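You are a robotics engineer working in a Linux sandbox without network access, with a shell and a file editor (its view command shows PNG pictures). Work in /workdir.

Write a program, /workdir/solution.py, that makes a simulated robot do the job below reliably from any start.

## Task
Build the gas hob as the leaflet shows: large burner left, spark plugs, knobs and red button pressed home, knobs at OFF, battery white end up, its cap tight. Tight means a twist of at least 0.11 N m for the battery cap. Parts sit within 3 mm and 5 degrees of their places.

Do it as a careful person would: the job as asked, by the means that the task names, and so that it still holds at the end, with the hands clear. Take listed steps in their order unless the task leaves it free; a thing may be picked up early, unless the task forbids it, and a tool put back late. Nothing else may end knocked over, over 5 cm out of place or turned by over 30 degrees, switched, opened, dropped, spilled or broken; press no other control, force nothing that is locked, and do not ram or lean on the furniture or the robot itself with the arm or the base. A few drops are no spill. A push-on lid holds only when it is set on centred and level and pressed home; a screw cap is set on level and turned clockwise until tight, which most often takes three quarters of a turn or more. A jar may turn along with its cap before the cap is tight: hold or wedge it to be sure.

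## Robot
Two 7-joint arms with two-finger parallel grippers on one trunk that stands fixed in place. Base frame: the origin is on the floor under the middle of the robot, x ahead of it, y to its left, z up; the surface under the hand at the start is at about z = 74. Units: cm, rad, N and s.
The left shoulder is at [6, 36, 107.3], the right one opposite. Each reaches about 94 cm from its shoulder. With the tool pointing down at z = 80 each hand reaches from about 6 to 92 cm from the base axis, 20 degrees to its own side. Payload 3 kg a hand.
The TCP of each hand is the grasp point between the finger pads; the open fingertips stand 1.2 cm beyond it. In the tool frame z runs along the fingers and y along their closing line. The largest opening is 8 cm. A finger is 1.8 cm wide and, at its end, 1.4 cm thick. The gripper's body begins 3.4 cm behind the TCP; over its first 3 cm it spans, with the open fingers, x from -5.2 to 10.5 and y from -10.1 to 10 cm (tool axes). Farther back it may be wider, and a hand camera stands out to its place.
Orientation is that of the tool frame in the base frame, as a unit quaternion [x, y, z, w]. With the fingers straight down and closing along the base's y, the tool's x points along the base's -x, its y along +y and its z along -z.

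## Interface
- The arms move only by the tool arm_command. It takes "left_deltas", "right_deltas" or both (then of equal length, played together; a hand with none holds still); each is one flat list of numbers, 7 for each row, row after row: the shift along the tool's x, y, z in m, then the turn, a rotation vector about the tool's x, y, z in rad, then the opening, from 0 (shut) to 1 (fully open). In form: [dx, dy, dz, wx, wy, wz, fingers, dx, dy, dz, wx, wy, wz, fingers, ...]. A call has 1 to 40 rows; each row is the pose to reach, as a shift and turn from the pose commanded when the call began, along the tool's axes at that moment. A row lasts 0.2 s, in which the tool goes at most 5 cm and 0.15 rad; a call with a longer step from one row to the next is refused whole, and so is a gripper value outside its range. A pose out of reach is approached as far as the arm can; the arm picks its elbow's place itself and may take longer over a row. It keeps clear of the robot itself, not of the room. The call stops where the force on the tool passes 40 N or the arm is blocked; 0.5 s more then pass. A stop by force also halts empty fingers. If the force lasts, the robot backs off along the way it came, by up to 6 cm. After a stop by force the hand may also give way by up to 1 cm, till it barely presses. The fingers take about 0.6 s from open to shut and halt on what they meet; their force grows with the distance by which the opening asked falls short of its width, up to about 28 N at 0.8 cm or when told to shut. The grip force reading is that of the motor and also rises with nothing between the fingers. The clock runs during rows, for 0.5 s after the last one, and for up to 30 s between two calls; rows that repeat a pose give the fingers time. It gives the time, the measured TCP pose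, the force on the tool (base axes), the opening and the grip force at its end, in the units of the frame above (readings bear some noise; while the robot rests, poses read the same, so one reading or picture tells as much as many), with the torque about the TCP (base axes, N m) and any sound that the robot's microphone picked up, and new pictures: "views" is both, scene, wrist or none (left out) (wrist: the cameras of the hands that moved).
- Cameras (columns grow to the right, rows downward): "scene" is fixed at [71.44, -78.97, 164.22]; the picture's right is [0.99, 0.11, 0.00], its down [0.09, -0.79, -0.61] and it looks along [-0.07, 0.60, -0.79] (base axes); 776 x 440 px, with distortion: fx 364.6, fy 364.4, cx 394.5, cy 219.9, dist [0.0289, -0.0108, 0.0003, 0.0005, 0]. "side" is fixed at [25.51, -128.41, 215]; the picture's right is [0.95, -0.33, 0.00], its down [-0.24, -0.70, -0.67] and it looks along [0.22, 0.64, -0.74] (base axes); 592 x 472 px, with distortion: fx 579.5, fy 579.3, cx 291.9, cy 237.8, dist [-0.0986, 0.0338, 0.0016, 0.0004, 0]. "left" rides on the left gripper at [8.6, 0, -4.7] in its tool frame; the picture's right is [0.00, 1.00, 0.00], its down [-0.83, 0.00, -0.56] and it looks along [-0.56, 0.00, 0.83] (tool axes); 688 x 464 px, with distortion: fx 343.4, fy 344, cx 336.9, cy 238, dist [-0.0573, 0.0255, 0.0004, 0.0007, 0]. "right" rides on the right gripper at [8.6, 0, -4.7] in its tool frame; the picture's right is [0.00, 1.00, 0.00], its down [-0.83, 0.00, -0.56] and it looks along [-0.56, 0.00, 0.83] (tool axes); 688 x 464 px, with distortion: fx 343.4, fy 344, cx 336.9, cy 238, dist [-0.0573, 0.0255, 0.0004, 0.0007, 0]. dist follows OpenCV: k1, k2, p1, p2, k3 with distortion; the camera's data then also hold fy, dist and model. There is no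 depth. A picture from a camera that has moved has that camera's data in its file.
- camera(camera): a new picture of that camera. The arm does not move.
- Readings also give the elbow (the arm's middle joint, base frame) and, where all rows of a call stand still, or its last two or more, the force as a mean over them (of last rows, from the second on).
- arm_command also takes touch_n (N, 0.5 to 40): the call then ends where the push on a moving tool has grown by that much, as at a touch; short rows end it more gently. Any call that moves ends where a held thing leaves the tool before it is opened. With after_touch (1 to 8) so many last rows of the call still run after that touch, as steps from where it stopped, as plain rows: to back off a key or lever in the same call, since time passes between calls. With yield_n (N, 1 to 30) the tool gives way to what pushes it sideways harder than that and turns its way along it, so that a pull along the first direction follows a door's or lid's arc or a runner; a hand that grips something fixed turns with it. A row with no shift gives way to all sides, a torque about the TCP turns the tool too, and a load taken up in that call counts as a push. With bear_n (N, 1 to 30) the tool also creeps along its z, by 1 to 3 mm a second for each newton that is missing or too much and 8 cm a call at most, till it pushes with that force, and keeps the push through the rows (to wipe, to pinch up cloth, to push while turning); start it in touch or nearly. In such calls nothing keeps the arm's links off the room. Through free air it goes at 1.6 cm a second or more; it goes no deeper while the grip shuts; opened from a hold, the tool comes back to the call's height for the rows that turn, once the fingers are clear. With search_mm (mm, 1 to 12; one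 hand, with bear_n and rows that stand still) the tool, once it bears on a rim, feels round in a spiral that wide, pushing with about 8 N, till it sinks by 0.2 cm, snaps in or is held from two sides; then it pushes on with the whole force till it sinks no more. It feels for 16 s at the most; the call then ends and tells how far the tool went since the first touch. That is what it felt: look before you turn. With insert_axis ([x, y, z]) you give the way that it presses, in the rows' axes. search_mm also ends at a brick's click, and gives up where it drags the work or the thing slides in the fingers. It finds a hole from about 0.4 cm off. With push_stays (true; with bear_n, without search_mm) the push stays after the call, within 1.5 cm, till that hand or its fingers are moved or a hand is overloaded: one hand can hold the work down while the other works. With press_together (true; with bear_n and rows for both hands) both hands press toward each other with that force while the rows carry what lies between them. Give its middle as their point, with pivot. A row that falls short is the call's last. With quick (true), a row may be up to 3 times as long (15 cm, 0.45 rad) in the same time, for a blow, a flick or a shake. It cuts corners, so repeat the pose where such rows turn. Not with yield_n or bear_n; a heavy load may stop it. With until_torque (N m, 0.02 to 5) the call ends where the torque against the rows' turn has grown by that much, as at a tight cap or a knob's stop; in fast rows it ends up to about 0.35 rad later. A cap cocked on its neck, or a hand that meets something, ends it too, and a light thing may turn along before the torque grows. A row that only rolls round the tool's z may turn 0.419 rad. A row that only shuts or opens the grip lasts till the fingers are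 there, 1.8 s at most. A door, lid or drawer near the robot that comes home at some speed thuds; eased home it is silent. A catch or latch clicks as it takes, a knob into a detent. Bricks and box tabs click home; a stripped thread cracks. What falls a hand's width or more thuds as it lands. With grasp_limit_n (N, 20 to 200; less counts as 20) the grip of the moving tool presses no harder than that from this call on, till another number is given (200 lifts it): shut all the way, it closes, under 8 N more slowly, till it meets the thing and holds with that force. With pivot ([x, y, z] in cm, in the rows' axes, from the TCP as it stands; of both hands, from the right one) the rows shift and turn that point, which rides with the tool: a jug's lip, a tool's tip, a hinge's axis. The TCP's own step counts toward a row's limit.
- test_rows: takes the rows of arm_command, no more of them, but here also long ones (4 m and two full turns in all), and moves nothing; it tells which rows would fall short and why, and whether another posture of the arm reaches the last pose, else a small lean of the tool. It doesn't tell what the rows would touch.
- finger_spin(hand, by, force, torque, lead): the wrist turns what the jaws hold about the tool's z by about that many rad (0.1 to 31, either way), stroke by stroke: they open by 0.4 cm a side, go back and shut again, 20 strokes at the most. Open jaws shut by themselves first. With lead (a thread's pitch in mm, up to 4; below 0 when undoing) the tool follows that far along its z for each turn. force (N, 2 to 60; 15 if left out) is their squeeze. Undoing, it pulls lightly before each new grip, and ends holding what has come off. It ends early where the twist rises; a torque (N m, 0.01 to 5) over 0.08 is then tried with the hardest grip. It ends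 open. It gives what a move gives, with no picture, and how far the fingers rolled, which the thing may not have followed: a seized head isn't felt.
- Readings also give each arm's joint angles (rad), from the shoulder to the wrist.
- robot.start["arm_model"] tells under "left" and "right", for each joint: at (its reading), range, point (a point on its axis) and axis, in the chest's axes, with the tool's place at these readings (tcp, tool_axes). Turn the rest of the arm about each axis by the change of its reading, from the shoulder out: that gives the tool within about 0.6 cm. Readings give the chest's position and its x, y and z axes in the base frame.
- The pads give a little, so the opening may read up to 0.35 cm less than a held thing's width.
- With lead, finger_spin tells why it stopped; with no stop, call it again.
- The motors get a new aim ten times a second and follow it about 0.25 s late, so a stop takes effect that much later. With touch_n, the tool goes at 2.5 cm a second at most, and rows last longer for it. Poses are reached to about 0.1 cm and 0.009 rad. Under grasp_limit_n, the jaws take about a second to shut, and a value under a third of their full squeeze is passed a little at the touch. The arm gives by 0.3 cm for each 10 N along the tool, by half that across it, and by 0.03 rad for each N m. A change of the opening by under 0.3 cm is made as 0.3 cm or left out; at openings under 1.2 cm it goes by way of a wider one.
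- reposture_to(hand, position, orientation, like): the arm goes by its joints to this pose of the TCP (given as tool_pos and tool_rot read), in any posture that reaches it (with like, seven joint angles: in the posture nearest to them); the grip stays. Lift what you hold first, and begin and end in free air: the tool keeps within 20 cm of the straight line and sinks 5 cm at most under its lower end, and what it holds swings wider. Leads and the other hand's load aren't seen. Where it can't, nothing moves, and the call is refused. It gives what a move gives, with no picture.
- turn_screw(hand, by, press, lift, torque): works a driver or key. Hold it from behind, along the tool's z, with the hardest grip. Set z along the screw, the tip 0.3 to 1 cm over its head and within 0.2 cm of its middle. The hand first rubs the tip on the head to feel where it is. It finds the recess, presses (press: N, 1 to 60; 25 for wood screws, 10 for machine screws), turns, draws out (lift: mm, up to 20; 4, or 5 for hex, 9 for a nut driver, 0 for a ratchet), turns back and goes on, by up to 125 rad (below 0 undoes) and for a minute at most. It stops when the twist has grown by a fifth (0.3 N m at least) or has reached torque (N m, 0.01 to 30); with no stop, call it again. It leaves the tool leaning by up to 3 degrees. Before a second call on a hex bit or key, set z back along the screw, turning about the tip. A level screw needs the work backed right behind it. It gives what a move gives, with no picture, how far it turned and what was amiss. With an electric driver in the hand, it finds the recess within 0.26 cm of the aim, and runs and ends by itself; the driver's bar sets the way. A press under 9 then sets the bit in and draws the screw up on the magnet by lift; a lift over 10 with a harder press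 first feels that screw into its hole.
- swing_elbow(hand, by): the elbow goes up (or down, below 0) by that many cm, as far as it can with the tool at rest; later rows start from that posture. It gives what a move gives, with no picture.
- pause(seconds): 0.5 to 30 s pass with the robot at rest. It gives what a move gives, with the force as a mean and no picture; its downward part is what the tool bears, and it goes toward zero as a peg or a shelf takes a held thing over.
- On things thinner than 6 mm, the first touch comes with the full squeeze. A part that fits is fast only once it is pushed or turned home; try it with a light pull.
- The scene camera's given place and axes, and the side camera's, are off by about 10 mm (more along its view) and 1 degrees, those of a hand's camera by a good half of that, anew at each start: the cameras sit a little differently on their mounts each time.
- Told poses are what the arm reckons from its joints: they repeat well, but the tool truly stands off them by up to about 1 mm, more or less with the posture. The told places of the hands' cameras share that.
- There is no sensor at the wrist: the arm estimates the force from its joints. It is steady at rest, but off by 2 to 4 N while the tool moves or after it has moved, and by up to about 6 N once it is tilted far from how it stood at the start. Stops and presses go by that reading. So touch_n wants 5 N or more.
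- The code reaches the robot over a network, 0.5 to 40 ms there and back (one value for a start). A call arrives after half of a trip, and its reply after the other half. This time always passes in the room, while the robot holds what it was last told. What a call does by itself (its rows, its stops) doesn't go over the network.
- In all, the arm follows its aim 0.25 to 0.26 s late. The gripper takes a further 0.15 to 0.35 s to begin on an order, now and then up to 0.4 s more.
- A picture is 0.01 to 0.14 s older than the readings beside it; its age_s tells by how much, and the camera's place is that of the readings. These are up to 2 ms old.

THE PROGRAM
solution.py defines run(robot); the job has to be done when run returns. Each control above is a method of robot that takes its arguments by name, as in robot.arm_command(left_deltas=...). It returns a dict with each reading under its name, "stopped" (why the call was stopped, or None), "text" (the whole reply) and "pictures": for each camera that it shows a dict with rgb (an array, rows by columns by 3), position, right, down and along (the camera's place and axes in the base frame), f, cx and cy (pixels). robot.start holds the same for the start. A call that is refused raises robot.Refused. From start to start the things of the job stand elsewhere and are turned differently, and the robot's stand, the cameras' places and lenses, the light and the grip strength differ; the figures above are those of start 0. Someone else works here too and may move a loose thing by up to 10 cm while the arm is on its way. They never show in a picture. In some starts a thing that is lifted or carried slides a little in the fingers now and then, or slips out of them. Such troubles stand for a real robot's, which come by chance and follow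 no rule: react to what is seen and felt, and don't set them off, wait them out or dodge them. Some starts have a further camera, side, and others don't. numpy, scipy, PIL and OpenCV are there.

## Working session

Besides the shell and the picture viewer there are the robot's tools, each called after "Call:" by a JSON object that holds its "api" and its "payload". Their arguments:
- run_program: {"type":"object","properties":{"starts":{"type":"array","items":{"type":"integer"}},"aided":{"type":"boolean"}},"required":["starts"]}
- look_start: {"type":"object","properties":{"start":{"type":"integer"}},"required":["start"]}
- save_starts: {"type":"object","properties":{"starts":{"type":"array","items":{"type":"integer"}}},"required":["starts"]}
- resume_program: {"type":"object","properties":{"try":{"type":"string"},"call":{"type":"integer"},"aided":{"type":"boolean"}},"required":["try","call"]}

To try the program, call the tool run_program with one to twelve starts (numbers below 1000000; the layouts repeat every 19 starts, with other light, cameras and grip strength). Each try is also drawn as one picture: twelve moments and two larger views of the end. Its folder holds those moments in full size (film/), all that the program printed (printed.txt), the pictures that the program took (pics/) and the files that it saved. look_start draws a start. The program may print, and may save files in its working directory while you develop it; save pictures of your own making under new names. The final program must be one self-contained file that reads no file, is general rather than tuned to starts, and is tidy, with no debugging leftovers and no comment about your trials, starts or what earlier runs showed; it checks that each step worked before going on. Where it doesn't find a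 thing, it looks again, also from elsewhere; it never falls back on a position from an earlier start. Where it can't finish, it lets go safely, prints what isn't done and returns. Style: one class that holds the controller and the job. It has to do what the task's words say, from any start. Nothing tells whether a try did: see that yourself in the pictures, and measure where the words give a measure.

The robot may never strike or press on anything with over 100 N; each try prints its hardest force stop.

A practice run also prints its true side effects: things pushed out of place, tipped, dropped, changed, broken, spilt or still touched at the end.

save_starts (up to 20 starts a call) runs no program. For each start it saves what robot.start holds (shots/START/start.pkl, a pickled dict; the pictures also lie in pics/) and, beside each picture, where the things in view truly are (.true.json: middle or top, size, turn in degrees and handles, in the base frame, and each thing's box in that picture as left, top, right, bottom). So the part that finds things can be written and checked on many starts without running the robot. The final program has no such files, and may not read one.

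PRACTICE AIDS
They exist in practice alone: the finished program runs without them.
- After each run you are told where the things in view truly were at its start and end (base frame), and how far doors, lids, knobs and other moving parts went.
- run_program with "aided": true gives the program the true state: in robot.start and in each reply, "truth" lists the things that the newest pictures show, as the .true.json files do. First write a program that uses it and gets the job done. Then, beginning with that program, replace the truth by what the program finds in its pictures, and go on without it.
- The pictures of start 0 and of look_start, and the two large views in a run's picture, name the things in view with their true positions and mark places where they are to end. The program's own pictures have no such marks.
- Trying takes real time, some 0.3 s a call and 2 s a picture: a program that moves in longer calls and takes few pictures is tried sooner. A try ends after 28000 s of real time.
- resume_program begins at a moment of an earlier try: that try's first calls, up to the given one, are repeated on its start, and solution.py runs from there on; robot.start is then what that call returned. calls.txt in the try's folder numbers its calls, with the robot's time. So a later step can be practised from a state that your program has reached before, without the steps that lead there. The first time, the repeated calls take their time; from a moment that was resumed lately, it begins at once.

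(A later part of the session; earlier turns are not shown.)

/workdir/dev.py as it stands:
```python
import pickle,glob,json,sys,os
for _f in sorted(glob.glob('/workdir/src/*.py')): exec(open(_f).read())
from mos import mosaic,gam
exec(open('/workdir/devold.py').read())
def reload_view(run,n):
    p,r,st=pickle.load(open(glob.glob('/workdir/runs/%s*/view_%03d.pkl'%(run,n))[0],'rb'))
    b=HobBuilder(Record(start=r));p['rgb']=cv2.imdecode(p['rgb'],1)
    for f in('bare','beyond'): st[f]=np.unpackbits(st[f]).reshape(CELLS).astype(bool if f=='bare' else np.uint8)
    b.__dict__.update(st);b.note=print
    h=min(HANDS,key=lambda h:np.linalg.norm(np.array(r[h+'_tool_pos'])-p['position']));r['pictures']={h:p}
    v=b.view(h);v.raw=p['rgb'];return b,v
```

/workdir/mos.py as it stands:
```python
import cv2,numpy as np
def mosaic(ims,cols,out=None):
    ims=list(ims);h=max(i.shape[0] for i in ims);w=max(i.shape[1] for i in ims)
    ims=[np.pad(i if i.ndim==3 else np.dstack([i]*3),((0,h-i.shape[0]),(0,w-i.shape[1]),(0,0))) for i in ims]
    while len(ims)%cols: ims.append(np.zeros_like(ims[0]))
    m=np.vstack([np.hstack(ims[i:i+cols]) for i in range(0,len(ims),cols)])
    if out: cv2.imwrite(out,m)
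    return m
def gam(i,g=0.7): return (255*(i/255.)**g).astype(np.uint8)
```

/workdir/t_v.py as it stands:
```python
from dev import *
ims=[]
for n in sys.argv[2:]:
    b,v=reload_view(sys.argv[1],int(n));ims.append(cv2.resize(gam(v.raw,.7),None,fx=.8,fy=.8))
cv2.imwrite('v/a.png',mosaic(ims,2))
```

```bash
cd /workdir && ls && cat cfg.json && wc -l src/*.py && sed -n 1,330p src/d_survey.py
```

```text
__pycache__
ba0.py
ba1.py
bat.py
build.py
cal4.pkl
cal9.pkl
cam.py
cfg.json
col.py
d.py
depth.pkl
dev.py
devhook.py
devold.py
ed.py
final.py
final_v1.py
gaps.py
gaps2.py
heldviews.pkl
heldviews.py
hob4.pkl
hook1.py
kin.pkl
kin.py
knobs.py
lg.py
lg2.py
lib.py
lint.py
m_bowl.py
m_button.py
m_hob.py
m_knob.py
m_more.py
m_parts.py
m_ring.py
mos.py
o1.txt
o2.txt
pics
prof.py
pv.py
rd.py
replay.py
routes.pkl
runs
sh.py
shots
side.py
slides.py
solution.py
src
src_v1
src_v2
src_v3
st.sh
start0
states
summ.py
t1.py
t_awk.py
t_blk.py
t_blk2.py
t_cal.py
t_depth.py
t_e.py
t_ex.py
t_ex2.py
t_ex3.py
t_ex4.py
t_held.py
t_held2.py
t_held3.py
t_lie.py
t_lie2.py
t_replan.py
t_routes.py
t_sur.py
t_v.py
v
ver.py
x1.py
x_flip.py
x_routes.py
{"attempts":5}
   198 src/a_geom.py
   120 src/b_models.py
   277 src/c_vision.py
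   256 src/d_survey.py
   287 src/e_plan.py
   994 src/f_job.py
  2132 total
# ---------------------------------------------------------------- finding things on the table

TINTS = {"table": 0, "pale": 1, "dark": 2, "warm": 3, "red": 4, "green": 5}
CELL = 0.25
ORIGIN, CELLS = np.array([10.0, -100.0]), (440, 800)


def table_shade(view, points, hob, default):
    """The table's colour in this picture, from the greener half of the given points on it."""
    points = points[unscreened(view, points, [(HOB_BODY, hob)])] if len(points) else points
    if len(points) < 40:
        return default
    values = shades(sample(view.rgb, project(view, points)))
    return np.median(values[values[:, 0] >= np.percentile(values[:, 0], 40)], axis=0)


def tints_of(view, table):
    redness, blueness, light = np.moveaxis(shades(view.rgb) - table, -1, 0) * np.reshape([-1, -1, 1], (3, 1, 1))
    green = grown(cv2.erode((redness < -0.13).astype(np.uint8), np.ones((2, 2))), 2) > 0
    rules = [("green", green), ("table", (redness < 0.07) & (light > -1.25)), ("red", redness > 0.65),
             ("warm", (redness > 0.2) & (blueness < -0.17)), ("dark", light < -0.52)]
    return np.select([rule for _, rule in rules], [TINTS[name] for name, _ in rules], TINTS["pale"]).astype(np.uint8)


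def grown(mask, cells):
    size = 2 * int(round(cells)) + 1
    return cv2.dilate(mask, cv2.getStructuringElement(cv2.MORPH_ELLIPSE, (size, size)))


def cell_points(z):
    x, y = (ORIGIN[k] + (np.arange(CELLS[k]) + 0.5) * CELL for k in (0, 1))
    return np.stack(np.broadcast_arrays(x[:, None], y, z), axis=-1)


def cell_of(points):
    index = np.clip((np.asarray(points)[..., :2] - ORIGIN) / CELL, 0, np.subtract(CELLS, 1)).astype(int)
    return index[..., 0], index[..., 1]


def bare_cells(view, z):
    """The cells of the table's plane in which this picture shows bare table."""
    points = cell_points(z)
    bare = cv2.erode(((view.tints == TINTS["table"]) * view.clear).astype(np.float32), np.ones((3, 3)))
    ahead = moved(inverse(view.pose), points)
    return (sample(bare, project(view, points)) > 0.9) & (np.hypot(*ahead.T[:2]).T < 1.3 * ahead[..., 2])


def in_sight(view, shape, pose, others):
    """The share of a thing's outline that nothing hides."""
    marks, seen = outline(shape, moved(inverse(pose), view.pose[:3, 3]))
    return unscreened(view, moved(pose, marks[seen, :3]), others).mean()


def likeness(view, name, pose, others):
    """How well a thing of that name at that pose explains the picture, from 0 to 1."""
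    sort = KINDS[name]
    tints = view.tints[(silhouette(view, sort.shape, pose) > 0) & (view.clear > 0)]
    if len(tints) < 12:
        return 0.0
    solid = np.clip(((tints != TINTS["table"]).mean() - 0.4) / 0.35, 0, 1)
    coloured = min((tints == TINTS[sort.tint]).mean() / (0.3 if name == "battery" else 0.55), 1)
    return agreement(view, sort.shape, pose, others)[0] * solid * (0.55 + 0.45 * coloured)


def white_way_round(view, name, pose):
    """Turn a knob's or the battery's pose about if its white mark shows at the other end."""
    def whiteness(pose):
        if name == "knob":
            spots = [(x, y, 2.4) for x in (0.6, 0.9, 1.2) for y in (-0.1, 0, 0.1)]
        else:
            facing = 0.72 * unit(moved(inverse(pose), view.pose[:3, 3])[:2])
            spots = [(*facing, z) for z in (3.9, 4.2, 4.5)]
        return sample(view.rgb, project(view, moved(pose, spots)))[:, 0].mean()

    if name == "knob" and lean(pose) < 40 * DEG:
        return max(pose, pose @ turn(z=np.pi), key=whiteness)
    if name == "battery" and lean(pose) > 40 * DEG:
        return max(pose, pose @ shift(z=4.81) @ turn(y=np.pi), key=whiteness)
    return pose


def shows_turn(name, pose):
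    """Whether a turn about the vertical changes how the thing looks."""
    return bool(KINDS[name].period) or abs(pose[2, 2]) < 0.99


def slide_fit(view, name, pose, others):
    """Refine the place and heading of a thing that rests on something level."""
    def posed(x):
        return shift(x[0], x[1]) @ spun(pose, x[2])

    x = solve(lambda x: [(view, view.pose, KINDS[name].shape, posed(x), others)], np.zeros(3),
              (0.4, 0.4, 0.15 if shows_turn(name, pose) else 1e-4), (5, 3, 2, 1.5, 1.2))
    return white_way_round(view, name, posed(x))


def search(view, name, centre, radius, others):
    """The likeliest (likeness, pose) of a thing that stands upright about centre."""
    sort = KINDS[name]
    yaws = np.arange(0, sort.period or 0.1, {"pan support": 3, "block": 4, "drip bowl": 5}.get(name, 10) * DEG)
    trials = [(sort.shape, flat(*centre, yaw)) for yaw in yaws]
    found = scan(view, np.add(centre, [0, 0, 0.5]), radius, trials, 1.0, 2 if len(yaws) == 1 else 1)
    poses = [slide_fit(view, name, pose, others) for _, pose in sorted(found, key=lambda entry: -entry[0])[:2]]
    return best_of([(likeness(view, name, pose, others), pose) for pose in poses])


def things_in(view, mask, others, names):
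    """Explain the patches of the mask by upright things on the table.

    Gives a list of (likeness, name, pose) and the patches, each with the names that its size and colour allow.
    """
    mask, found, patches = mask.astype(np.uint8), [], []
    for _ in range(30):
        solid = cv2.morphologyEx(mask, cv2.MORPH_OPEN, np.ones((3, 3)))
        count, labels, stats, _ = cv2.connectedComponentsWithStats(solid)
        if count < 2 or stats[1:, 4].max() < 60:
            break
        patch = labels == 1 + stats[1:, 4].argmax()
        pixels = np.argwhere(patch)[:, ::-1]
        points = at_height(view, pixels, TABLE + 0.7)
        centre, extent = cv2.minEnclosingCircle(points[:, :2].astype(np.float32))
        scale = view.lens[0, 0] / np.linalg.norm(points.mean(axis=0) - view.pose[:3, 3])
        allowed = [name for name in names if (view.tints[patch] == TINTS[KINDS[name].tint]).mean() > 0.04
                   and len(pixels) > 0.5 * (KINDS[name].radius * scale) ** 2 and 0.7 * KINDS[name].radius < extent < 22]
        guesses = [(0.0, None, None)]
        for name in allowed:
            sort = KINDS[name]
            radius = max(extent - sort.radius, 0) + 0.6 * sort.height + 0.5
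            score, pose = search(view, name, np.r_[centre, TABLE], radius, others)
            cover = silhouette(view, sort.shape, pose) > 0
            if (cover & patch).sum() > 0.5 * cover.sum():
                score *= min(in_sight(view, sort.shape, pose, others) + 0.1, 1) * min(0.75 + scale / 40, 1)
                guesses.append((score + 0.15 * (cover & patch).sum() / len(pixels), name, pose))
        score, name, pose = best_of(guesses)
        patches.append(Record(centre=np.r_[centre, TABLE + 0.7], extent=extent, names=allowed))
        if score > 0.6:
            found.append((score, name, pose))
            mask &= 1 - grown(silhouette(view, KINDS[name].shape, pose), 0.3 * scale)
        else:
            mask[patch] = 0
    return found, patches


def distinct(sightings):
    """The best of the sightings that neither overlap nor outnumber their kind."""
    kept = []
    for score, name, pose in sorted(sightings, key=lambda entry: -entry[0]):
        clash = any(apart(pose, other) < 0.7 * (KINDS[name].radius + KINDS[its].radius) for _, its, other in kept)
        if not clash and sum(its == name for _, its, _ in kept) < KINDS[name].count:
            kept.append((score, name, pose))
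    return kept


def middle_of(name, pose):
    return moved(pose, [0, 0, KINDS[name].height / 2])


def attitudes(name):
    """Poses about a thing's middle that cover the ways in which it may have fallen."""
    sort = KINDS[name]
    pace = np.clip(0.5 / max(sort.radius, sort.height / 2), 6 * DEG, 18 * DEG)
    spins = np.arange(0, min(sort.period, np.pi), pace) if sort.period and name != "drip bowl" else [0]
    return [turn(z=way) @ turn(y=tilt) @ turn(z=spin - way) @ shift(z=-sort.height / 2)
            for tilt in np.linspace(0, sort.tumble, int(np.ceil(sort.tumble / pace)) + 1)
            for way in np.linspace(0, 2 * np.pi, int(2 * np.pi * np.sin(tilt) / pace) + 1, endpoint=False)
            for spin in spins]


def traced(view, things, width):
    """Mask of the pixels near the expected edges of the things, which are (shape, pose) pairs."""
    mask = np.zeros(view.clear.shape, np.uint8)
    for shape, pose in things:
        _, _, pixels, normals = expected(view, shape, pose, [thing for thing in things if thing[1] is not pose])
        along = 4 * normals[:, ::-1] * [1, -1]
        strokes = np.rint(np.stack([pixels - along, pixels + along], axis=1)).astype(np.int32)
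        cv2.polylines(mask, list(strokes), False, 1)
    return grown(mask, width)


def note_edges(view, hob, others):
    """Note the picture's strong edges and those that the known things account for."""
    light = np.log(view.rgb + 50) * 3000
    slopes = (cv2.Sobel(light, cv2.CV_32F, a, b, scale=1 / 8).astype(np.int16) for a, b in ((1, 0), (0, 1)))
    view.edges = cv2.Canny(*slopes, 90, 150, L2gradient=True) > 0
    view.known = (traced(view, others, 1) | traced(view, [(HOB_EDGES, hob)], 2)) > 0


def support_of(view, name, pose, others):
    """The picture's evidence for a thing: its edges that show, less those that lack and those that cross it."""
    shape = KINDS[name].shape
    _, _, pixels, normals = expected(view, shape, pose, others)
    offset, contrast = nearest_edges(view, pixels, normals, 1.2)
    shown = contrast * np.exp(-offset ** 4) - 0.4
    weights = 1 / np.maximum(np.exp(-((pixels[:, None] - pixels) ** 2).sum(axis=2) / 4).sum(axis=1) / 1.3, 1)
    shown[view.known[tuple(np.rint(pixels[:, ::-1]).astype(int).T)] & (shown > 0)] = 0
    inner = cv2.erode(silhouette(view, shape, pose), np.ones((5, 5))) * view.clear > 0
    stray = np.argwhere(inner & view.edges & (traced(view, [(shape, pose)], 2) == 0))[:, ::-1]
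    if len(stray):
        depth = moved(inverse(view.pose), middle_of(name, pose))[2]
        stray = stray[unscreened(view, view.pose[:3, 3] + depth * rays(view, stray), others)]
    return shown @ weights, len(stray), weights.sum()


def fallen_guesses(view, name, centre, radius, levels):
    """Distinct poses in which one picture may show a fallen thing, whose middle is near one of the levels."""
    sort, found, guesses = KINDS[name], [], []
    scale = view.lens[0, 0] / np.linalg.norm(centre - view.pose[:3, 3])
    tinted = grown((view.tints == TINTS[sort.tint]).astype(np.uint8), (1.5 if name == "battery" else 0.4) * scale)
    unexplained = altered(view, clear=view.clear * tinted * ~view.known)
    for z in levels:
        trials = [(sort.shape, shift(*centre[:2], z) @ attitude) for attitude in attitudes(name)]
        found += scan(unexplained, np.r_[centre[:2], z], radius, trials, 1.0, keep=1 + (radius > 4))
    for _, pose in sorted(found, key=lambda entry: -entry[0]):
        near = [other for other in guesses if np.hypot(*(middle_of(name, pose) - middle_of(name, other))[:2]) < 1.5]
        novel = len(near) < 16 and not any(alike(name, pose, other, 0.12 * sort.tumble) for other in near)
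        if novel and len(guesses) < 48:
            guesses.append(pose)
    return guesses


def alike(name, pose, other, angle):
    return (angle_between(pose, other) if KINDS[name].period else lean(inverse(pose) @ other)) < angle


def fit_in_space(views, name, pose, others):
    """Refine a pose that the first picture suggests with the help of the second one."""
    sort = KINDS[name]
    spread = np.array([0.5, 0.5, 0.5, 0.3, 0.3, 0.3 * bool(sort.period)])
    pose = fit_pose(views[:1], sort.shape, pose, spread / 10, (), (4, 2.5))
    way = unit(middle_of(name, pose) - views[0].pose[:3, 3])
    pose = max((shift(*depth * way) @ pose for depth in np.arange(-5, 5.1, 0.25)),
               key=lambda pose: agreement(views[1], sort.shape, pose, (), 2)[0])
    pose = fit_pose(views, sort.shape, pose, spread, others, (5, 3, 2))
    if sort.period > np.pi:
        pose = max((pose @ turn(z=yaw) for yaw in np.arange(0, 2 * np.pi, 0.4 / sort.radius)),
                   key=lambda pose: sum(agreement(view, sort.shape, pose, others, 2)[0] for view in views))
    return fit_pose(views, sort.shape, pose, spread, others, (2, 1.5, 1.2))


def shaken(views, name, pose, others):
    """The best of a fitted pose and of fits that start from places around it, some the other way about."""
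    sort, random = KINDS[name], np.random.default_rng(0)
    spread = np.array([0.5, 0.5, 0.5, 0.3, 0.3, 0.3 * bool(sort.period)])

    def rated(pose):
        fits = [agreement(view, sort.shape, pose, others) for view in views]
        return sum((score - 0.4) * count for score, count in fits) - 999 * (lean(pose) > sort.tumble + 0.3), pose

    best = rated(pose)
    for k in range(24):
        reversal = turn(y=np.pi * (k % 8 == 7), z=np.pi * (k % 8 == 3))
        change = twist(random.normal(0, spread / (8 if k % 4 == 3 else 2))) @ reversal
        start = best[1] @ shift(z=sort.height / 2) @ change @ shift(z=-sort.height / 2)
        best = best_of([best, rated(fit_pose(views, sort.shape, start, spread, others, (5, 3, 2, 1.2)))])
    pose = best[1] if sort.period else best[1] @ turn(z=np.arctan2(best[1][2, 1], best[1][2, 0]))
    return white_way_round(views[0], name, pose)
```

```bash
cd /workdir && sed -n 1,520p src/f_job.py
```

```text
# ---------------------------------------------------------------- the job

class HobBuilder:
    def __init__(self, robot):
        self.robot, self.reading = robot, robot.start
        self.openings = dict.fromkeys(HANDS, FULL_OPENING)
        self.mounts = dict.fromkeys(HANDS, np.eye(4))
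        self.shades = {}
        self.hob = None
        self.upset = False
        self.things = []
        self.held = None
        self.leads = {}
        self.tried = []
        self.doubts = []
        self.snapped = False
        self.bare = np.zeros(CELLS, bool)
        self.blocked = np.zeros(CELLS, np.uint8)
        self.beyond = np.zeros(CELLS, np.uint8)

    # ------------------------------------------------------------ moving

    def tool(self, hand):
        pose = shift(*self.reading[f"{hand}_tool_pos"])
        pose[:3, :3] = Rotation.from_quat(self.reading[f"{hand}_tool_rot"]).as_matrix()
        return pose

    def call(self, control, **arguments):
        """Use one of the robot's controls and notice what happened meanwhile. True if it ran to its end."""
        self.reading = getattr(self.robot, control)(**arguments)
        held, text = self.held, self.reading["text"]
        self.snapped |= "snap" in text
        if held and ("left the tool" in text or not 0.2 < self.reading[f"{held.hand}_opening"] < FULL_OPENING - 0.2):
            self.held, self.leads[held.name] = None, middle_of(held.name, self.tool(held.hand) @ held.pose)
            raise Setback(f"the {held.name} slipped out of the fingers")
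        return not self.reading["stopped"]

    def rows(self, hand, poses):
        """The argument that takes a hand through the given tool poses; None keeps the pose."""
        back, rows, turned = inverse(self.tool(hand)), [], np.zeros(3)
        for pose in poses:
            change = np.eye(4) if pose is None else back @ pose
            ways = rotvec(change), rotvec(change) - 2 * np.pi * unit(rotvec(change))
            turned = min(ways, key=lambda way: np.linalg.norm(way - turned))
            rows += [*change[:3, 3] / 100, *turned, self.openings[hand] / FULL_OPENING]
        return {f"{hand}_deltas": [float(value) for value in rows]}

    def command(self, hand, poses, **options):
        return self.call("arm_command", **self.rows(hand, poses), **options)

    def reaches(self, hand, *poses):
        """True if the arm can follow a way through the poses from the posture that it now has."""
        steps = route(hand, [self.tool(hand), *poses], 4.5)
        return "fall short" not in self.robot.test_rows(**self.rows(hand, steps[::-len(steps) // 40][::-1]))["text"]

    def move(self, hand, *poses, pace=4.5, **options):
        steps = route(hand, [self.tool(hand), *poses], pace)
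        while len(steps) > 30:
            if not self.command(hand, steps[:30], **{k: v for k, v in options.items() if k != "views"}):
                return False
            steps = route(hand, [self.tool(hand), steps[30]], pace) + steps[31:]
        return self.command(hand, steps + steps[-1:] * ("views" in options), **options)

    def settle(self, hand, pose):
        """Make up for what the arm falls short of a pose."""
        for _ in range(2):
            error = (self.tool(hand) - pose)[:3, 3]
            if np.linalg.norm(error) > 1.5 or angle_between(self.tool(hand), pose) > 5 * DEG:
                self.tried.append(pose)
                raise Setback(f"the {hand} arm does not reach its aim")
            if np.hypot(*error[:2]) > 0.06 or abs(error[2]) > 0.08:
                self.command(hand, [shift(*0.3 * error) @ pose])

    def descend(self, hand, pose):
        """Go gently down to a pose; False if the hand keeps meeting something."""
        return any(self.move(hand, pose, pace=0.5, touch_n=10) or (self.tool(hand) - pose)[2, 3] < 0.15
                   for _ in range(3))

    def bear(self, hand, *forces, **options):
        """Push straight down with each force in turn, making up for the arm's outward give; ends at a snap."""
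        start = self.tool(hand)
        outward = unit((start[:3, 3] - shoulder(hand)) * [1, 1, 0])
        for force in forces:
            here, more = self.tool(hand), force - max(self.reading[f"{hand}_ft_force"][2], 0)
            goal = shift(*(start - here)[:3, 3] * [1, 1, 0] - 0.012 * more * outward) @ here
            down = [float(value) for value in -here[2, :3]]
            self.command(hand, [None if options else goal] * 5, bear_n=force, insert_axis=down, **options)
            self.note("bear", force, (self.tool(hand) - start)[:3, 3].round(2), self.reading[f"{hand}_ft_force"])
            if self.snapped:
                break

    def ease(self, hand):
        """Take the push off the tool."""
        push = self.reading[f"{hand}_ft_force"][2]
        if push > 4:
            self.command(hand, [shift(z=0.03 * (push - 2)) @ self.tool(hand)])

    def set_opening(self, hand, opening):
        self.openings[hand] = float(np.clip(opening, 0, FULL_OPENING))
        if not self.command(hand, [None] * 2):
            self.command(hand, [None] * 2)

    def height_map(self, margin, without=(), hollow=None):
        """The top of everything known, widened by margin; hollow is a (pose, radius) to leave out."""
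        heights = (TABLE + self.blocked).astype(np.float32)
        skins = [moved(thing.pose, SKINS[thing.name]) for thing in self.others(*without)]
        points = np.vstack(skins + [moved(self.hob, HOB_SKIN)])
        if hollow:
            points = points[np.linalg.norm(points[:, :2] - hollow[0][:2, 3], axis=1) > hollow[1]]
        np.maximum.at(heights, cell_of(points), points[:, 2].astype(np.float32))
        return grown(heights, margin / CELL)

    def travel(self, hand, goal, **options):
        """Take one hand to the goal while the other keeps out of the way."""
        self.park(other_hand(hand))
        if not self.held:
            self.mind_posture(hand)
        self.cross(hand, goal, **options)

    def park(self, hand):
        for _ in range(3):
            if np.linalg.norm((self.tool(hand) - rest_pose(hand))[:3, 3]) < 3:
                return self.mind_posture(hand)
            self.cross(hand, rest_pose(hand))
        raise Setback(f"the {hand} arm does not get out of the way")

    def mind_posture(self, hand):
        """Keep the arm from staying wound up, and its elbow from sagging toward the room or the trunk."""
        if np.abs(self.reading[f"{hand}_joint angles"][0:5:2]).max() > 1.9:
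            self.unwind(hand)
        way, (x, y, _) = bearing(hand, self.tool(hand)), self.reading[f"{hand}_elbow"] - shoulder(hand)
        if abs(y * np.cos(way) - x * np.sin(way)) > 10:
            self.call("swing_elbow", hand=hand, by=15)
            self.note("elbow", hand, y * np.cos(way) - x * np.sin(way), self.reading[f"{hand}_elbow"])

    def rise(self, hand, height):
        self.move(hand, shift(z=max(height - self.tool(hand)[2, 3], 0)) @ self.tool(hand), pace=3)

    def unwind(self, hand):
        """Rise into free air and go by the joints to a plain posture, the fingers pointing down."""
        self.note("UNWIND", hand, self.reading[f"{hand}_tool_pos"], self.reading[f"{hand}_joint angles"])
        self.rise(hand, 98)
        position = [float(value) for value in (0.6 * self.tool(hand) + 0.4 * rest_pose(hand))[:3, 3]]
        self.call("reposture_to", hand=hand, position=position, orientation=[0, 1, 0, 0], like=PLAIN_POSTURE)

    def cross(self, hand, goal, **options):
        """Go to the goal, clear of everything known."""
        carrying = self.held and self.held.hand == hand
        poses = self.way_to(hand, goal, carrying)
        if not self.reaches(hand, *poses):
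            self.unwind(hand)
            poses = self.way_to(hand, goal, carrying)
            if carrying and not self.reaches(hand, *poses):
                self.tried.append(goal)
                raise Setback(f"the {hand} arm cannot carry the {self.held.name} there")
        if not self.move(hand, *poses, pace=3.0 if carrying else 4.5, **options):
            raise Setback(f"the {hand} arm was stopped on its way: {self.reading['stopped']}")

    def way_to(self, hand, goal, carrying):
        start, heights = self.tool(hand), self.height_map(1.5)
        points = np.vstack([BODY_SKIN, finger_skin(round(self.reading[f"{hand}_opening"], 1), self.openings[hand])])
        if carrying:
            return self.low_way(start, goal, heights, points) + [goal]
        return high_way(hand, start, goal, heights, points) + [goal]

    def low_way(self, start, goal, heights, points):
        """Tool poses that carry the held part low, and over bare table rather than over things or near an edge."""
        held, ways = self.held, []
        points = np.vstack([points, moved(held.pose, SKINS[held.name][::3])])
        hazards = 0.2 + 0.3 * (grown(heights, 6) > TABLE + 0.5) + 3 * grown(self.beyond, 16)
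        if sum(map(self.missing, KINDS)) > 1:
            heights = np.maximum(heights, TABLE + 5.5)
        sideways = turn(z=np.pi / 2)[:3, :3] @ unit((goal - start)[:3, 3] * [1, 1, 0])
        bends = [(0.5, 0), *itertools.product((0.15, 0.5, 0.85), (-14, -9, -4, 4, 9, 14))]
        for (share, aside), leaning in itertools.product(bends, (1, 0) if lean(goal @ DOWN) > 15 * DEG else (1,)):
            corner = between(held.hand, start, goal, share, aside * sideways, leaning)
            poses = [start] + route(held.hand, [start, corner, goal], 2)
            levels = [least_height(held.hand, pose, heights, points) + 1 for pose in poses]
            levels = grey_closing(maximum_filter1d(levels, 3), 5)
            levels[[0, -1]] = np.maximum(levels[[0, -1]], [start[2, 3], goal[2, 3]])
            poses = [shift(z=level - pose[2, 3]) @ pose for level, pose in zip(levels, poses)]
            middles = np.array([middle_of(held.name, pose @ held.pose) for pose in poses])
            cost = (hazards[cell_of(middles)] + 0.05 * (middles[:, 2] - TABLE)).sum()
            cost += 0.15 * np.abs(np.diff(levels)).sum()
            cost += 0.5 * sum(max(awkwardness(held.hand, pose) - 1, 0) for pose in poses)
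            ways.append((-cost - 3 * sum(strain(held.hand, pose) == np.inf for pose in poses), poses))
        return best_of(ways)[1]

    # ------------------------------------------------------------ seeing

    def view(self, hand):
        """The hand camera's picture of the last reply."""
        view = make_view(self.reading["pictures"][hand])
        view.hand, view.tool, view.opening = hand, self.tool(hand), self.reading[f"{hand}_opening"]
        view.pose = view.told @ self.mounts[hand]
        view.screens = [(finger_screen(view.opening + k), view.tool) for k in ([0] if hand in self.shades else [-2, 2])]
        view.clear = clear_pixels(view)
        if hand in self.shades:
            known = cell_points(TABLE)[::6, ::6][self.bare[::6, ::6]]
            known = known[np.linalg.norm(known - view.pose[:3, 3], axis=1) < 45]
            view.tints = tints_of(view, table_shade(view, known, self.hob, self.shades[hand]))
        return view

    def look(self, hand, pose):
        self.travel(hand, pose, views="wrist")
        return self.view(hand)

    def look_at(self, hand, point, distance, yaw, tilt):
        """Look at a point or, where the arm cannot, at the nearest one that it can."""
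        heights = self.height_map(2)
        self.openings[hand] = FULL_OPENING
        for dx, dy in sorted(itertools.product(range(-30, 31, 3), repeat=2), key=lambda d: np.hypot(*d)):
            pose = looking(np.add(point, [dx, dy, 0]), distance, yaw, tilt)
            if strain(hand, pose) < np.inf and headroom(heights, pose, OPEN_HAND_SKIN) > 1:
                return self.look(hand, pose)
        raise Setback("there is no place to look from")

    def look_again(self, view, point, distance=17):
        """A picture of a point from another side."""
        hand, heights, sight = view.hand, self.height_map(2), unit(view.pose[:3, 3] - point)
        options = [(-np.inf, None)]
        for yaw, tilt, more in itertools.product(range(0, 360, 30), (5, -5, -15), (0, 6)):
            pose = looking(point, distance + more, yaw * DEG, tilt * DEG)
            eye = (pose @ MOUNT)[:3, 3]
            if headroom(heights, pose, OPEN_HAND_SKIN) > 1:
                screened = hidden(HOB_BODY, moved(inverse(self.hob), [point]), moved(inverse(self.hob), eye))[0]
                spread = min(np.linalg.norm(unit(eye - point) - sight), 0.6)
                effort = more / 4 + strain(hand, pose) + awkwardness(hand, pose)
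                options.append((10 * spread - 4 * screened - effort, pose))
        pose = best_of(options)[1]
        if pose is None:
            return self.look_at(hand, point, distance, -HANDS[hand] * 70 * DEG, 0)
        self.openings[hand] = FULL_OPENING
        return self.look(hand, pose)

    def others(self, *things):
        return [other for other in self.things if not any(other is thing for thing in things)]

    def loose(self, name):
        return [thing for thing in self.things if thing.name == name and not thing.fitted]

    def missing(self, name):
        return KINDS[name].count - sum(thing.name == name for thing in self.things)

    def screens(self, *without):
        """What may stand in the way of a view, as (shape, pose) pairs."""
        return [(WHOLE_HOB, self.hob)] + [(KINDS[thing.name].shape, thing.pose) for thing in self.others(*without)]

    def locate_hob(self):
        """Find the hob from high above."""
        for hand, x in (("right", 54), ("left", 48), ("right", 62)):
            raised = {side: shift(z=max(112 - self.tool(side)[2, 3], 0)) @ self.tool(side) for side in HANDS}
            self.move(other_hand(hand), raised[other_hand(hand)], rest_pose(other_hand(hand)))
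            self.move(hand, raised[hand], shift(x, 5 * HANDS[hand], 114) @ aim(0, -10 * DEG), views="wrist")
            guess = flat(x + 14, 0, TABLE + PLATE)
            score, pose = find_hob(self.view(hand), guess, 24, np.arange(-24, 25, 2) * DEG, (-2, 0, 2))
            if score > 0.55:
                self.hob = flat(*pose[:2, 3], TABLE + PLATE, heading(pose))
                return
        raise Setback("the hob was not found")

    def follow_hob(self):
        """Look at the hob from above; True if it has been shifted, and with it all that is fitted."""
        hand = self.held.hand if self.held else min(HANDS, key=lambda hand: apart(self.tool(hand), self.hob))
        above = looking(self.hob[:3, 3], 30, 0, -10 * DEG)
        self.rise(hand, above[2, 3] - 4)
        self.park(other_hand(hand))
        if not self.reaches(hand, above):
            self.unwind(hand)
        self.move(hand, above, pace=3, views="wrist")
        view, fitted = self.view(hand), [thing for thing in self.things if thing.fitted]
        shape = union(HOB, *[placed(KINDS[thing.name].shape, inverse(self.hob) @ thing.pose) for thing in fitted])
        score, pose = find_hob(view, self.hob, 12, np.arange(-30, 31, 2) * DEG, (0,), shape)
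< truncated lines 274-285 >
...de, views = HANDS[hand], []
        for x, y, distance, yaw, tilt in ((-3, 4, 28, 0, -10), (-3, 5, 24, -60, -10), (-6, 4, 19, 0, 20),
                                          (-6, 5, 19, 30, -30), (-6, 5, 19, 85, 15), (-4, 4, 24, 150, -10)):
            views.append(self.look_at(hand, moved(self.hob, [x, side * y, 0]), distance, -side * yaw * DEG, tilt * DEG))
        self.mounts[hand], self.hob = calibration(views, self.hob)
        around = moved(self.hob, [(x, y, -PLATE) for x in range(-24, 16) for y in range(-40, 41)])
        self.shades[hand] = table_shade(views[0], around, self.hob, np.zeros(3))

    def survey_views(self, hand, yaw=0.0):
        side, (x, y) = HANDS[hand], self.hob[:2, 3]
        return [self.look_at(hand, (x + dx, y + side * dy, TABLE), 36, -side * yaw, -20 * DEG)
                for dx, dy in ((-22, 10), (-16, 38), (6, 42))]

    def map_table(self, views):
        """Learn where the table is bare, where it ends and where something tall stands."""
        for view in views:
            self.bare |= bare_cells(view, TABLE)
        self.beyond = cv2.morphologyEx((~self.bare).astype(np.uint8), cv2.MORPH_OPEN, np.ones((53, 53)))
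        near = np.abs(moved(inverse(self.hob), cell_points(TABLE))[..., :2] + [1.5, 0]) < [18, 23]
        self.beyond[near.all(axis=-1)] = 0
        aside = np.abs(cell_points(TABLE)[..., 1] - self.hob[1, 3]) > 60
        self.blocked = (self.beyond * np.where(aside, 70, 28)).astype(np.uint8)
        self.blocked[:np.nonzero(self.bare.sum(axis=1) > 100)[0].min() + 8] = 0

    def get_bearings(self):
        """Find the hob, calibrate both hand cameras and list what lies on the table."""
        self.shades, self.mounts, views = {}, dict.fromkeys(HANDS, np.eye(4)), []
        self.locate_hob()
        for hand in ("right", "left"):
            self.calibrate(hand)
            views += self.survey_views(hand)
        self.map_table(views)
        found = []
        for view in views:
            sure = [(name, pose) for score, name, pose in distinct(found) if score > 0.87]
            found += self.sightings(view, sure, [name for name in KINDS if name != "spark plug"])[0]
        self.things = [Record(name=name, pose=pose, fitted=False) for _, name, pose in distinct(found)]
        for name, pose in self.block_places():
            score = max(agreement(view, KINDS[name].shape, pose, self.screens(), 1.5)[0] for view in views)
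            if self.missing(name) and score > 0.65:
                self.things.append(Record(name=name, pose=pose, fitted=False))

    def block_places(self):
        """Each (name, pose) at which the block may hold a part."""
        return [(name, block.pose @ hole) for block in self.loose("block") for name, hole in BLOCK_HOLES]

    def in_block(self):
        """The loose parts that stand in the block's holes."""
        return [thing for name, pose in self.block_places() for thing in self.loose(name)
                if lean(thing.pose) < 0.1 and np.linalg.norm((thing.pose - pose)[:3, 3]) < 0.6]

    def sightings(self, view, known, names):
        """Things on the table that the picture shows beside the known (name, pose) pairs."""
        pixels = np.stack(np.meshgrid(*map(np.arange, view.clear.shape[::-1])), axis=-1)
        on_table = grown(self.beyond, 2)[cell_of(at_height(view, pixels, TABLE))].reshape(view.clear.shape) == 0
        explained = silhouette(view, WHOLE_HOB, self.hob)
        for name, pose in known:
            explained |= silhouette(view, KINDS[name].shape, pose)
        mask = on_table & (view.tints != TINTS["table"]) & (view.clear > 0) & (grown(explained, 4) == 0)
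        return things_in(view, mask, [(HOB_BODY, self.hob)], names)

    def forget(self, thing, doubted=False):
        """Strike a thing off the list, so that it is looked for anew; a doubted place then needs more evidence."""
        for lost in [thing] + self.in_block() * (thing.name == "block"):
            self.things, self.leads[lost.name] = self.others(lost), middle_of(lost.name, lost.pose)
        self.doubts += [thing] * doubted

    def take_stock(self, view, sought):
        """Bring the list of loose things in line with a picture from above; the patches that may be the sought one."""
        seen = []
        for thing in [thing for thing in self.things if not thing.fitted and thing.pose[2, 3] == TABLE]:
            others = self.screens(thing)
            near = np.linalg.norm((thing.pose - view.pose)[:3, 3]) < 48
            if near and in_sight(view, KINDS[thing.name].shape, thing.pose, others) > 0.7:
                pose = slide_fit(view, thing.name, thing.pose, others)
                score = likeness(view, thing.name, pose, others)
                self.note("stock", thing.name, score)
                if score > 0.45:
                    thing.pose = pose
                    seen.append(thing)
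                else:
                    self.forget(thing)
        found, patches = self.sightings(view, [(thing.name, thing.pose) for thing in self.things], KINDS)
        for score, name, pose in distinct(found):
            self.note("sighted", name, score, pose[:3, 3].round(1))
            if score > (0.7 if self.missing(name) else 0.85) and name != sought:
                twins = [thing for thing in self.others(*seen)
                         if thing.name == name and not thing.fitted and apart(thing.pose, pose) < 13]
                if twins and not self.missing(name):
                    self.forget(twins[0])
                if self.missing(name):
                    self.things.append(Record(name=name, pose=pose, fitted=False))
                    patches = [patch for patch in patches if np.hypot(*(patch.centre - pose[:3, 3])[:2]) > 1.5]
        for name, pose in self.block_places():
            taken = any(apart(thing.pose, pose) < 1 for thing in self.loose(name))
            if self.missing(name) and not taken and likeness(view, name, pose, self.screens()) > 0.55:
                self.things.append(Record(name=name, pose=pose, fitted=False))
        return [patch for patch in patches if sought in patch.names]

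    def credit(self, views, name, pose, heights):
        """How much speaks for a thing lying at that pose; it is there if this is over 0."""
        sort, others, points = KINDS[name], self.screens(), moved(pose, SKINS[name])
        middle, on_hob = middle_of(name, pose), moved(inverse(self.hob), points)
        in_hob = (np.abs(on_hob - [-1.55, 0, -4]) < [10.4, 17.4, 3.6]).all(axis=1)
        sunk = points[:, 2].min() < TABLE - 0.4 or (in_hob & (np.hypot(on_hob[:, 0] - SPINDLE, on_hob[:, 1]) > 1)).any()
        gap = (points[:, 2] - heights[cell_of(points)]).min()
        if sunk or gap > 0.5 or min(in_sight(view, sort.shape, pose, others) for view in views) < 0.25:
            return -np.inf
        shown, stray, count = np.sum([support_of(view, name, pose, others) for view in views], axis=0)
        score = np.mean([likeness(view, name, pose, others) for view in views])
        doubts = sum(apart(thing.pose, pose) < 0.6 and alike(name, thing.pose, pose, 0.4) for thing in self.doubts)
        value = shown * (1.3 if middle[2] < TABLE + 3 else 1) - 0.15 * min(stray, 1.2 * count)
        value -= count * (0.08 + 2 * max(0.65 - score, 0)) + 8 + 5 * doubts + 60 * max(gap - 0.1, 0)
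        self.scores.append((round(score, 2), round(value), middle.round(1), round(lean(pose) / DEG), round(shown), round(stray), round(count)))  # DEV
        return value

    def examine(self, name, centre, radius, hints=()):
        """Search about a place from two sides for a thing that may lie anyhow; True if it is there."""
        sort, heights, others = KINDS[name], self.height_map(0.25), self.screens()
        near = heights[np.linalg.norm(cell_points(0)[..., :2] - centre[:2], axis=-1) < radius]
        low, high = np.minimum(np.percentile(near, [5, 85]), TABLE + PLATE + 4)
        centre = np.r_[centre[:2], np.clip(heights[cell_of(centre)], low, high) + 0.8]
        distance = 15 + radius + sort.radius
        hand = "left" if centre[1] > 0 else "right"
        views = [self.look_at(hand, centre, distance, -HANDS[hand] * 30 * DEG, (-10 if sort.slender else -25) * DEG)]
        views.append(self.look_again(views[0], centre, distance))
        count = int((high - low + 1) * max(sort.radius, sort.height / 2) / 14) + 1
        levels = low + sort.height / 3 + (np.arange(count) + 0.5) * (high - low + 1) / count
        for view in views:
            note_edges(view, self.hob, others)
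        self.scores = []  # DEV
        fits, finalists = [], [self.hob @ step.seat for step in STEPS if step.name == name]
        finalists += [shaken(views, name, pose, others) for pose in hints]
        for pair in (views, views[::-1]):
            for guess in fallen_guesses(pair[0], name, centre, radius, levels):
                pose = fit_in_space(pair, name, guess, others)
                fits.append((self.credit(views, name, pose, heights + 0.4), pose))
        for _, pose in sorted(fits, key=lambda entry: -entry[0]):
            novel = not any(apart(pose, other) < 1 and alike(name, pose, other, 0.5) for other in finalists)
            if novel and len(finalists) < 7:
                finalists.append(shaken(views, name, pose, others))
        self.scores = []  # DEV
        credit, pose = best_of([(self.credit(views, name, pose, heights), pose) for pose in finalists])
        self.note("examined", name, centre.round(1), radius, credit, *[("|%.2f" % s[0], *s[1:]) for s in sorted(self.scores, key=lambda s: -s[1])[:1] + [s for s in sorted(self.scores, key=lambda s: -s[1]) if abs(s[3] - lean(pose) / DEG) > 15 or np.linalg.norm(s[2] - middle_of(name, pose)) > 0.5][:1]])
        if radius > 3 and -15 < credit < 25:
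            return self.examine(name, middle_of(name, pose), 1.5, [pose])
        if credit > 0:
            self.things.append(Record(name=name, pose=settled(name, pose), fitted=False))
            self.show(views[0], name, pose, others)
            self.show(views[1], name, pose, others)
        return credit > 0

    def hiding_places(self, name, lead):
        """Lists of (centre, radius) where a lost thing may be; each list comes from a new look."""
        def strays(view, most):
            patches = sorted(self.take_stock(view, name), key=lambda patch: np.hypot(*(patch.centre - lead)[:2]))
            return [(patch.centre, max(patch.extent - KINDS[name].radius / 2, 1) + 1) for patch in patches[:most]]

        hand = "left" if lead[1] > 0 else "right"
        yield strays(self.look_at(hand, (*lead[:2], TABLE), 32, 0, -20 * DEG), 2) + [(lead, 7)]
        yield strays(self.look_at(hand, (*lead[:2], TABLE), 36, -HANDS[hand] * 80 * DEG, -15 * DEG), 2)
        for yaw in (0, 60 * DEG):
            for side in (hand, other_hand(hand)):
                for view in self.survey_views(side, yaw):
                    yield strays(view, 2)
            yield [(moved(self.hob, [x, y, 0]), 8) for x in (-7, 4) for y in (-12, 0, 12)] * (yaw == 0)

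    def find(self, name, looks=None):
        """Look for a lost thing where it was last known, then all over the table and the hob; True if found."""
        wanted, examined = self.missing(name), []
        for places in itertools.islice(self.hiding_places(name, self.leads.pop(name, self.hob[:3, 3])), looks):
            if self.missing(name) < wanted:
                return True
            for centre, radius in places:
                if not any(np.hypot(*(centre - other)[:2]) + radius < its + 1 for other, its in examined):
                    examined.append((centre, radius))
                    if self.examine(name, centre, radius):
                        return True
        return False

    def find_lost(self, needed):
        """Find what was lost sight of, and spare no effort for the part that is needed now."""
        if self.missing(needed) and (needed in self.leads or not self.loose(needed)):
            if not self.find(needed) and not self.loose(needed):
                raise Setback(f"the {needed} was not found")
        for name in list(self.leads):
            if self.missing(name):
                self.find(name, looks=1)
        self.leads = {}

    def close_look(self, view, thing):
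        """Measure a loose thing in a picture from near by; False if it is not there."""
        others, shape = self.screens(thing), KINDS[thing.name].shape
        if any(thing is other for other in self.in_block()):
            block = self.loose("block")[0]
            holes = [(other, inverse(block.pose) @ other.pose) for other in self.in_block()]
            if not self.close_look(view, block):
                self.forget(block)
                return False
            for other, hole in holes:
                other.pose = block.pose @ hole
            others = self.screens(thing)
            pose = fit_pose([view], shape, thing.pose, (0.05, 0.05, 0, 0, 0, 0), others, (3, 2, 1.5))
        else:
            yaws = np.arange(-9, 10, 3) * DEG if shows_turn(thing.name, thing.pose) else [0]
            trials = [(shape, spun(thing.pose, yaw)) for yaw in yaws]
            starts = [thing.pose, best_of(scan(view, middle_of(thing.name, thing.pose), 1.0, trials, 1.0))[1]]
            poses = [slide_fit(view, thing.name, start, others) for start in starts]
            pose = max(poses, key=lambda pose: likeness(view, thing.name, pose, others))
        score = agreement(view, shape, pose, others, 1.5)[0]
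        self.note("close look", score, (pose - thing.pose)[:3, 3].round(2), angle_between(pose, thing.pose) / DEG)
        self.show(view, thing.name, pose, others)
        if score > 0.58:
            thing.pose = pose
        return score > 0.58

    def track_held(self, view):
        """Measure how the part lies in the fingers; a slide is likelier downward than sideways."""
        held, shape = self.held, KINDS[self.held.name].shape
        view = altered(view, screens=[(finger_screen(view.opening + 0.3), view.tool)])

        def fitted(start, spread, reaches):
            x = solve(lambda x: [(view, view.pose, shape, view.tool @ twist(x) @ start, ())],
                      np.zeros(6), spread, reaches)
            pose = twist(x) @ start
            slide = middle_of(held.name, view.tool @ pose) - middle_of(held.name, view.tool @ held.pose)
            score = agreement(view, shape, view.tool @ pose, tolerance=1.5)[0]
            return score - 0.3 * np.hypot(*slide[:2]), score, pose

        fits = [fitted(held.pose, (0.1, 0.08, 0.03, 0.01, 0.05, 0.03), WIDE)]
        if fits[0][0] < 0.8:
            plumb, found = altered(view, pose=DOWN @ inverse(view.tool) @ view.pose), []
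            for z in np.arange(-0.6, 1.0, 0.15):
                poses = [DOWN @ shift(z=z + 0.7) @ turn(y=pitch * DEG) @ shift(z=-0.7) @ held.pose
                         for pitch in range(-24, 25, 6)]
                found.append(best_of(scan(plumb, poses[4][:3, 3], 0.6, [(shape, pose) for pose in poses])))
```

```bash
cd /workdir && python3 t_v.py 041_start63 160 161 162 204 && cat t_ex.py && cat dev.py
```

```text
Traceback (most recent call last):
  File "/workdir/t_v.py", line 4, in <module>
    b,v=reload_view(sys.argv[1],int(n));ims.append(cv2.resize(gam(v.raw,.7),None,fx=.8,fy=.8))
        ~~~~~~~~~~~^^^^^^^^^^^^^^^^^^^^
  File "/workdir/dev.py", line 6, in reload_view
    p,r,st=pickle.load(open(glob.glob('/workdir/runs/%s*/view_%03d.pkl'%(run,n))[0],'rb'))
                            ~~~~~~~~~~~~~~~~~~~~~~~~~~~~~~~~~~~~~~~~~~~~~~~~~~~~^^^
IndexError: list index out of range
```

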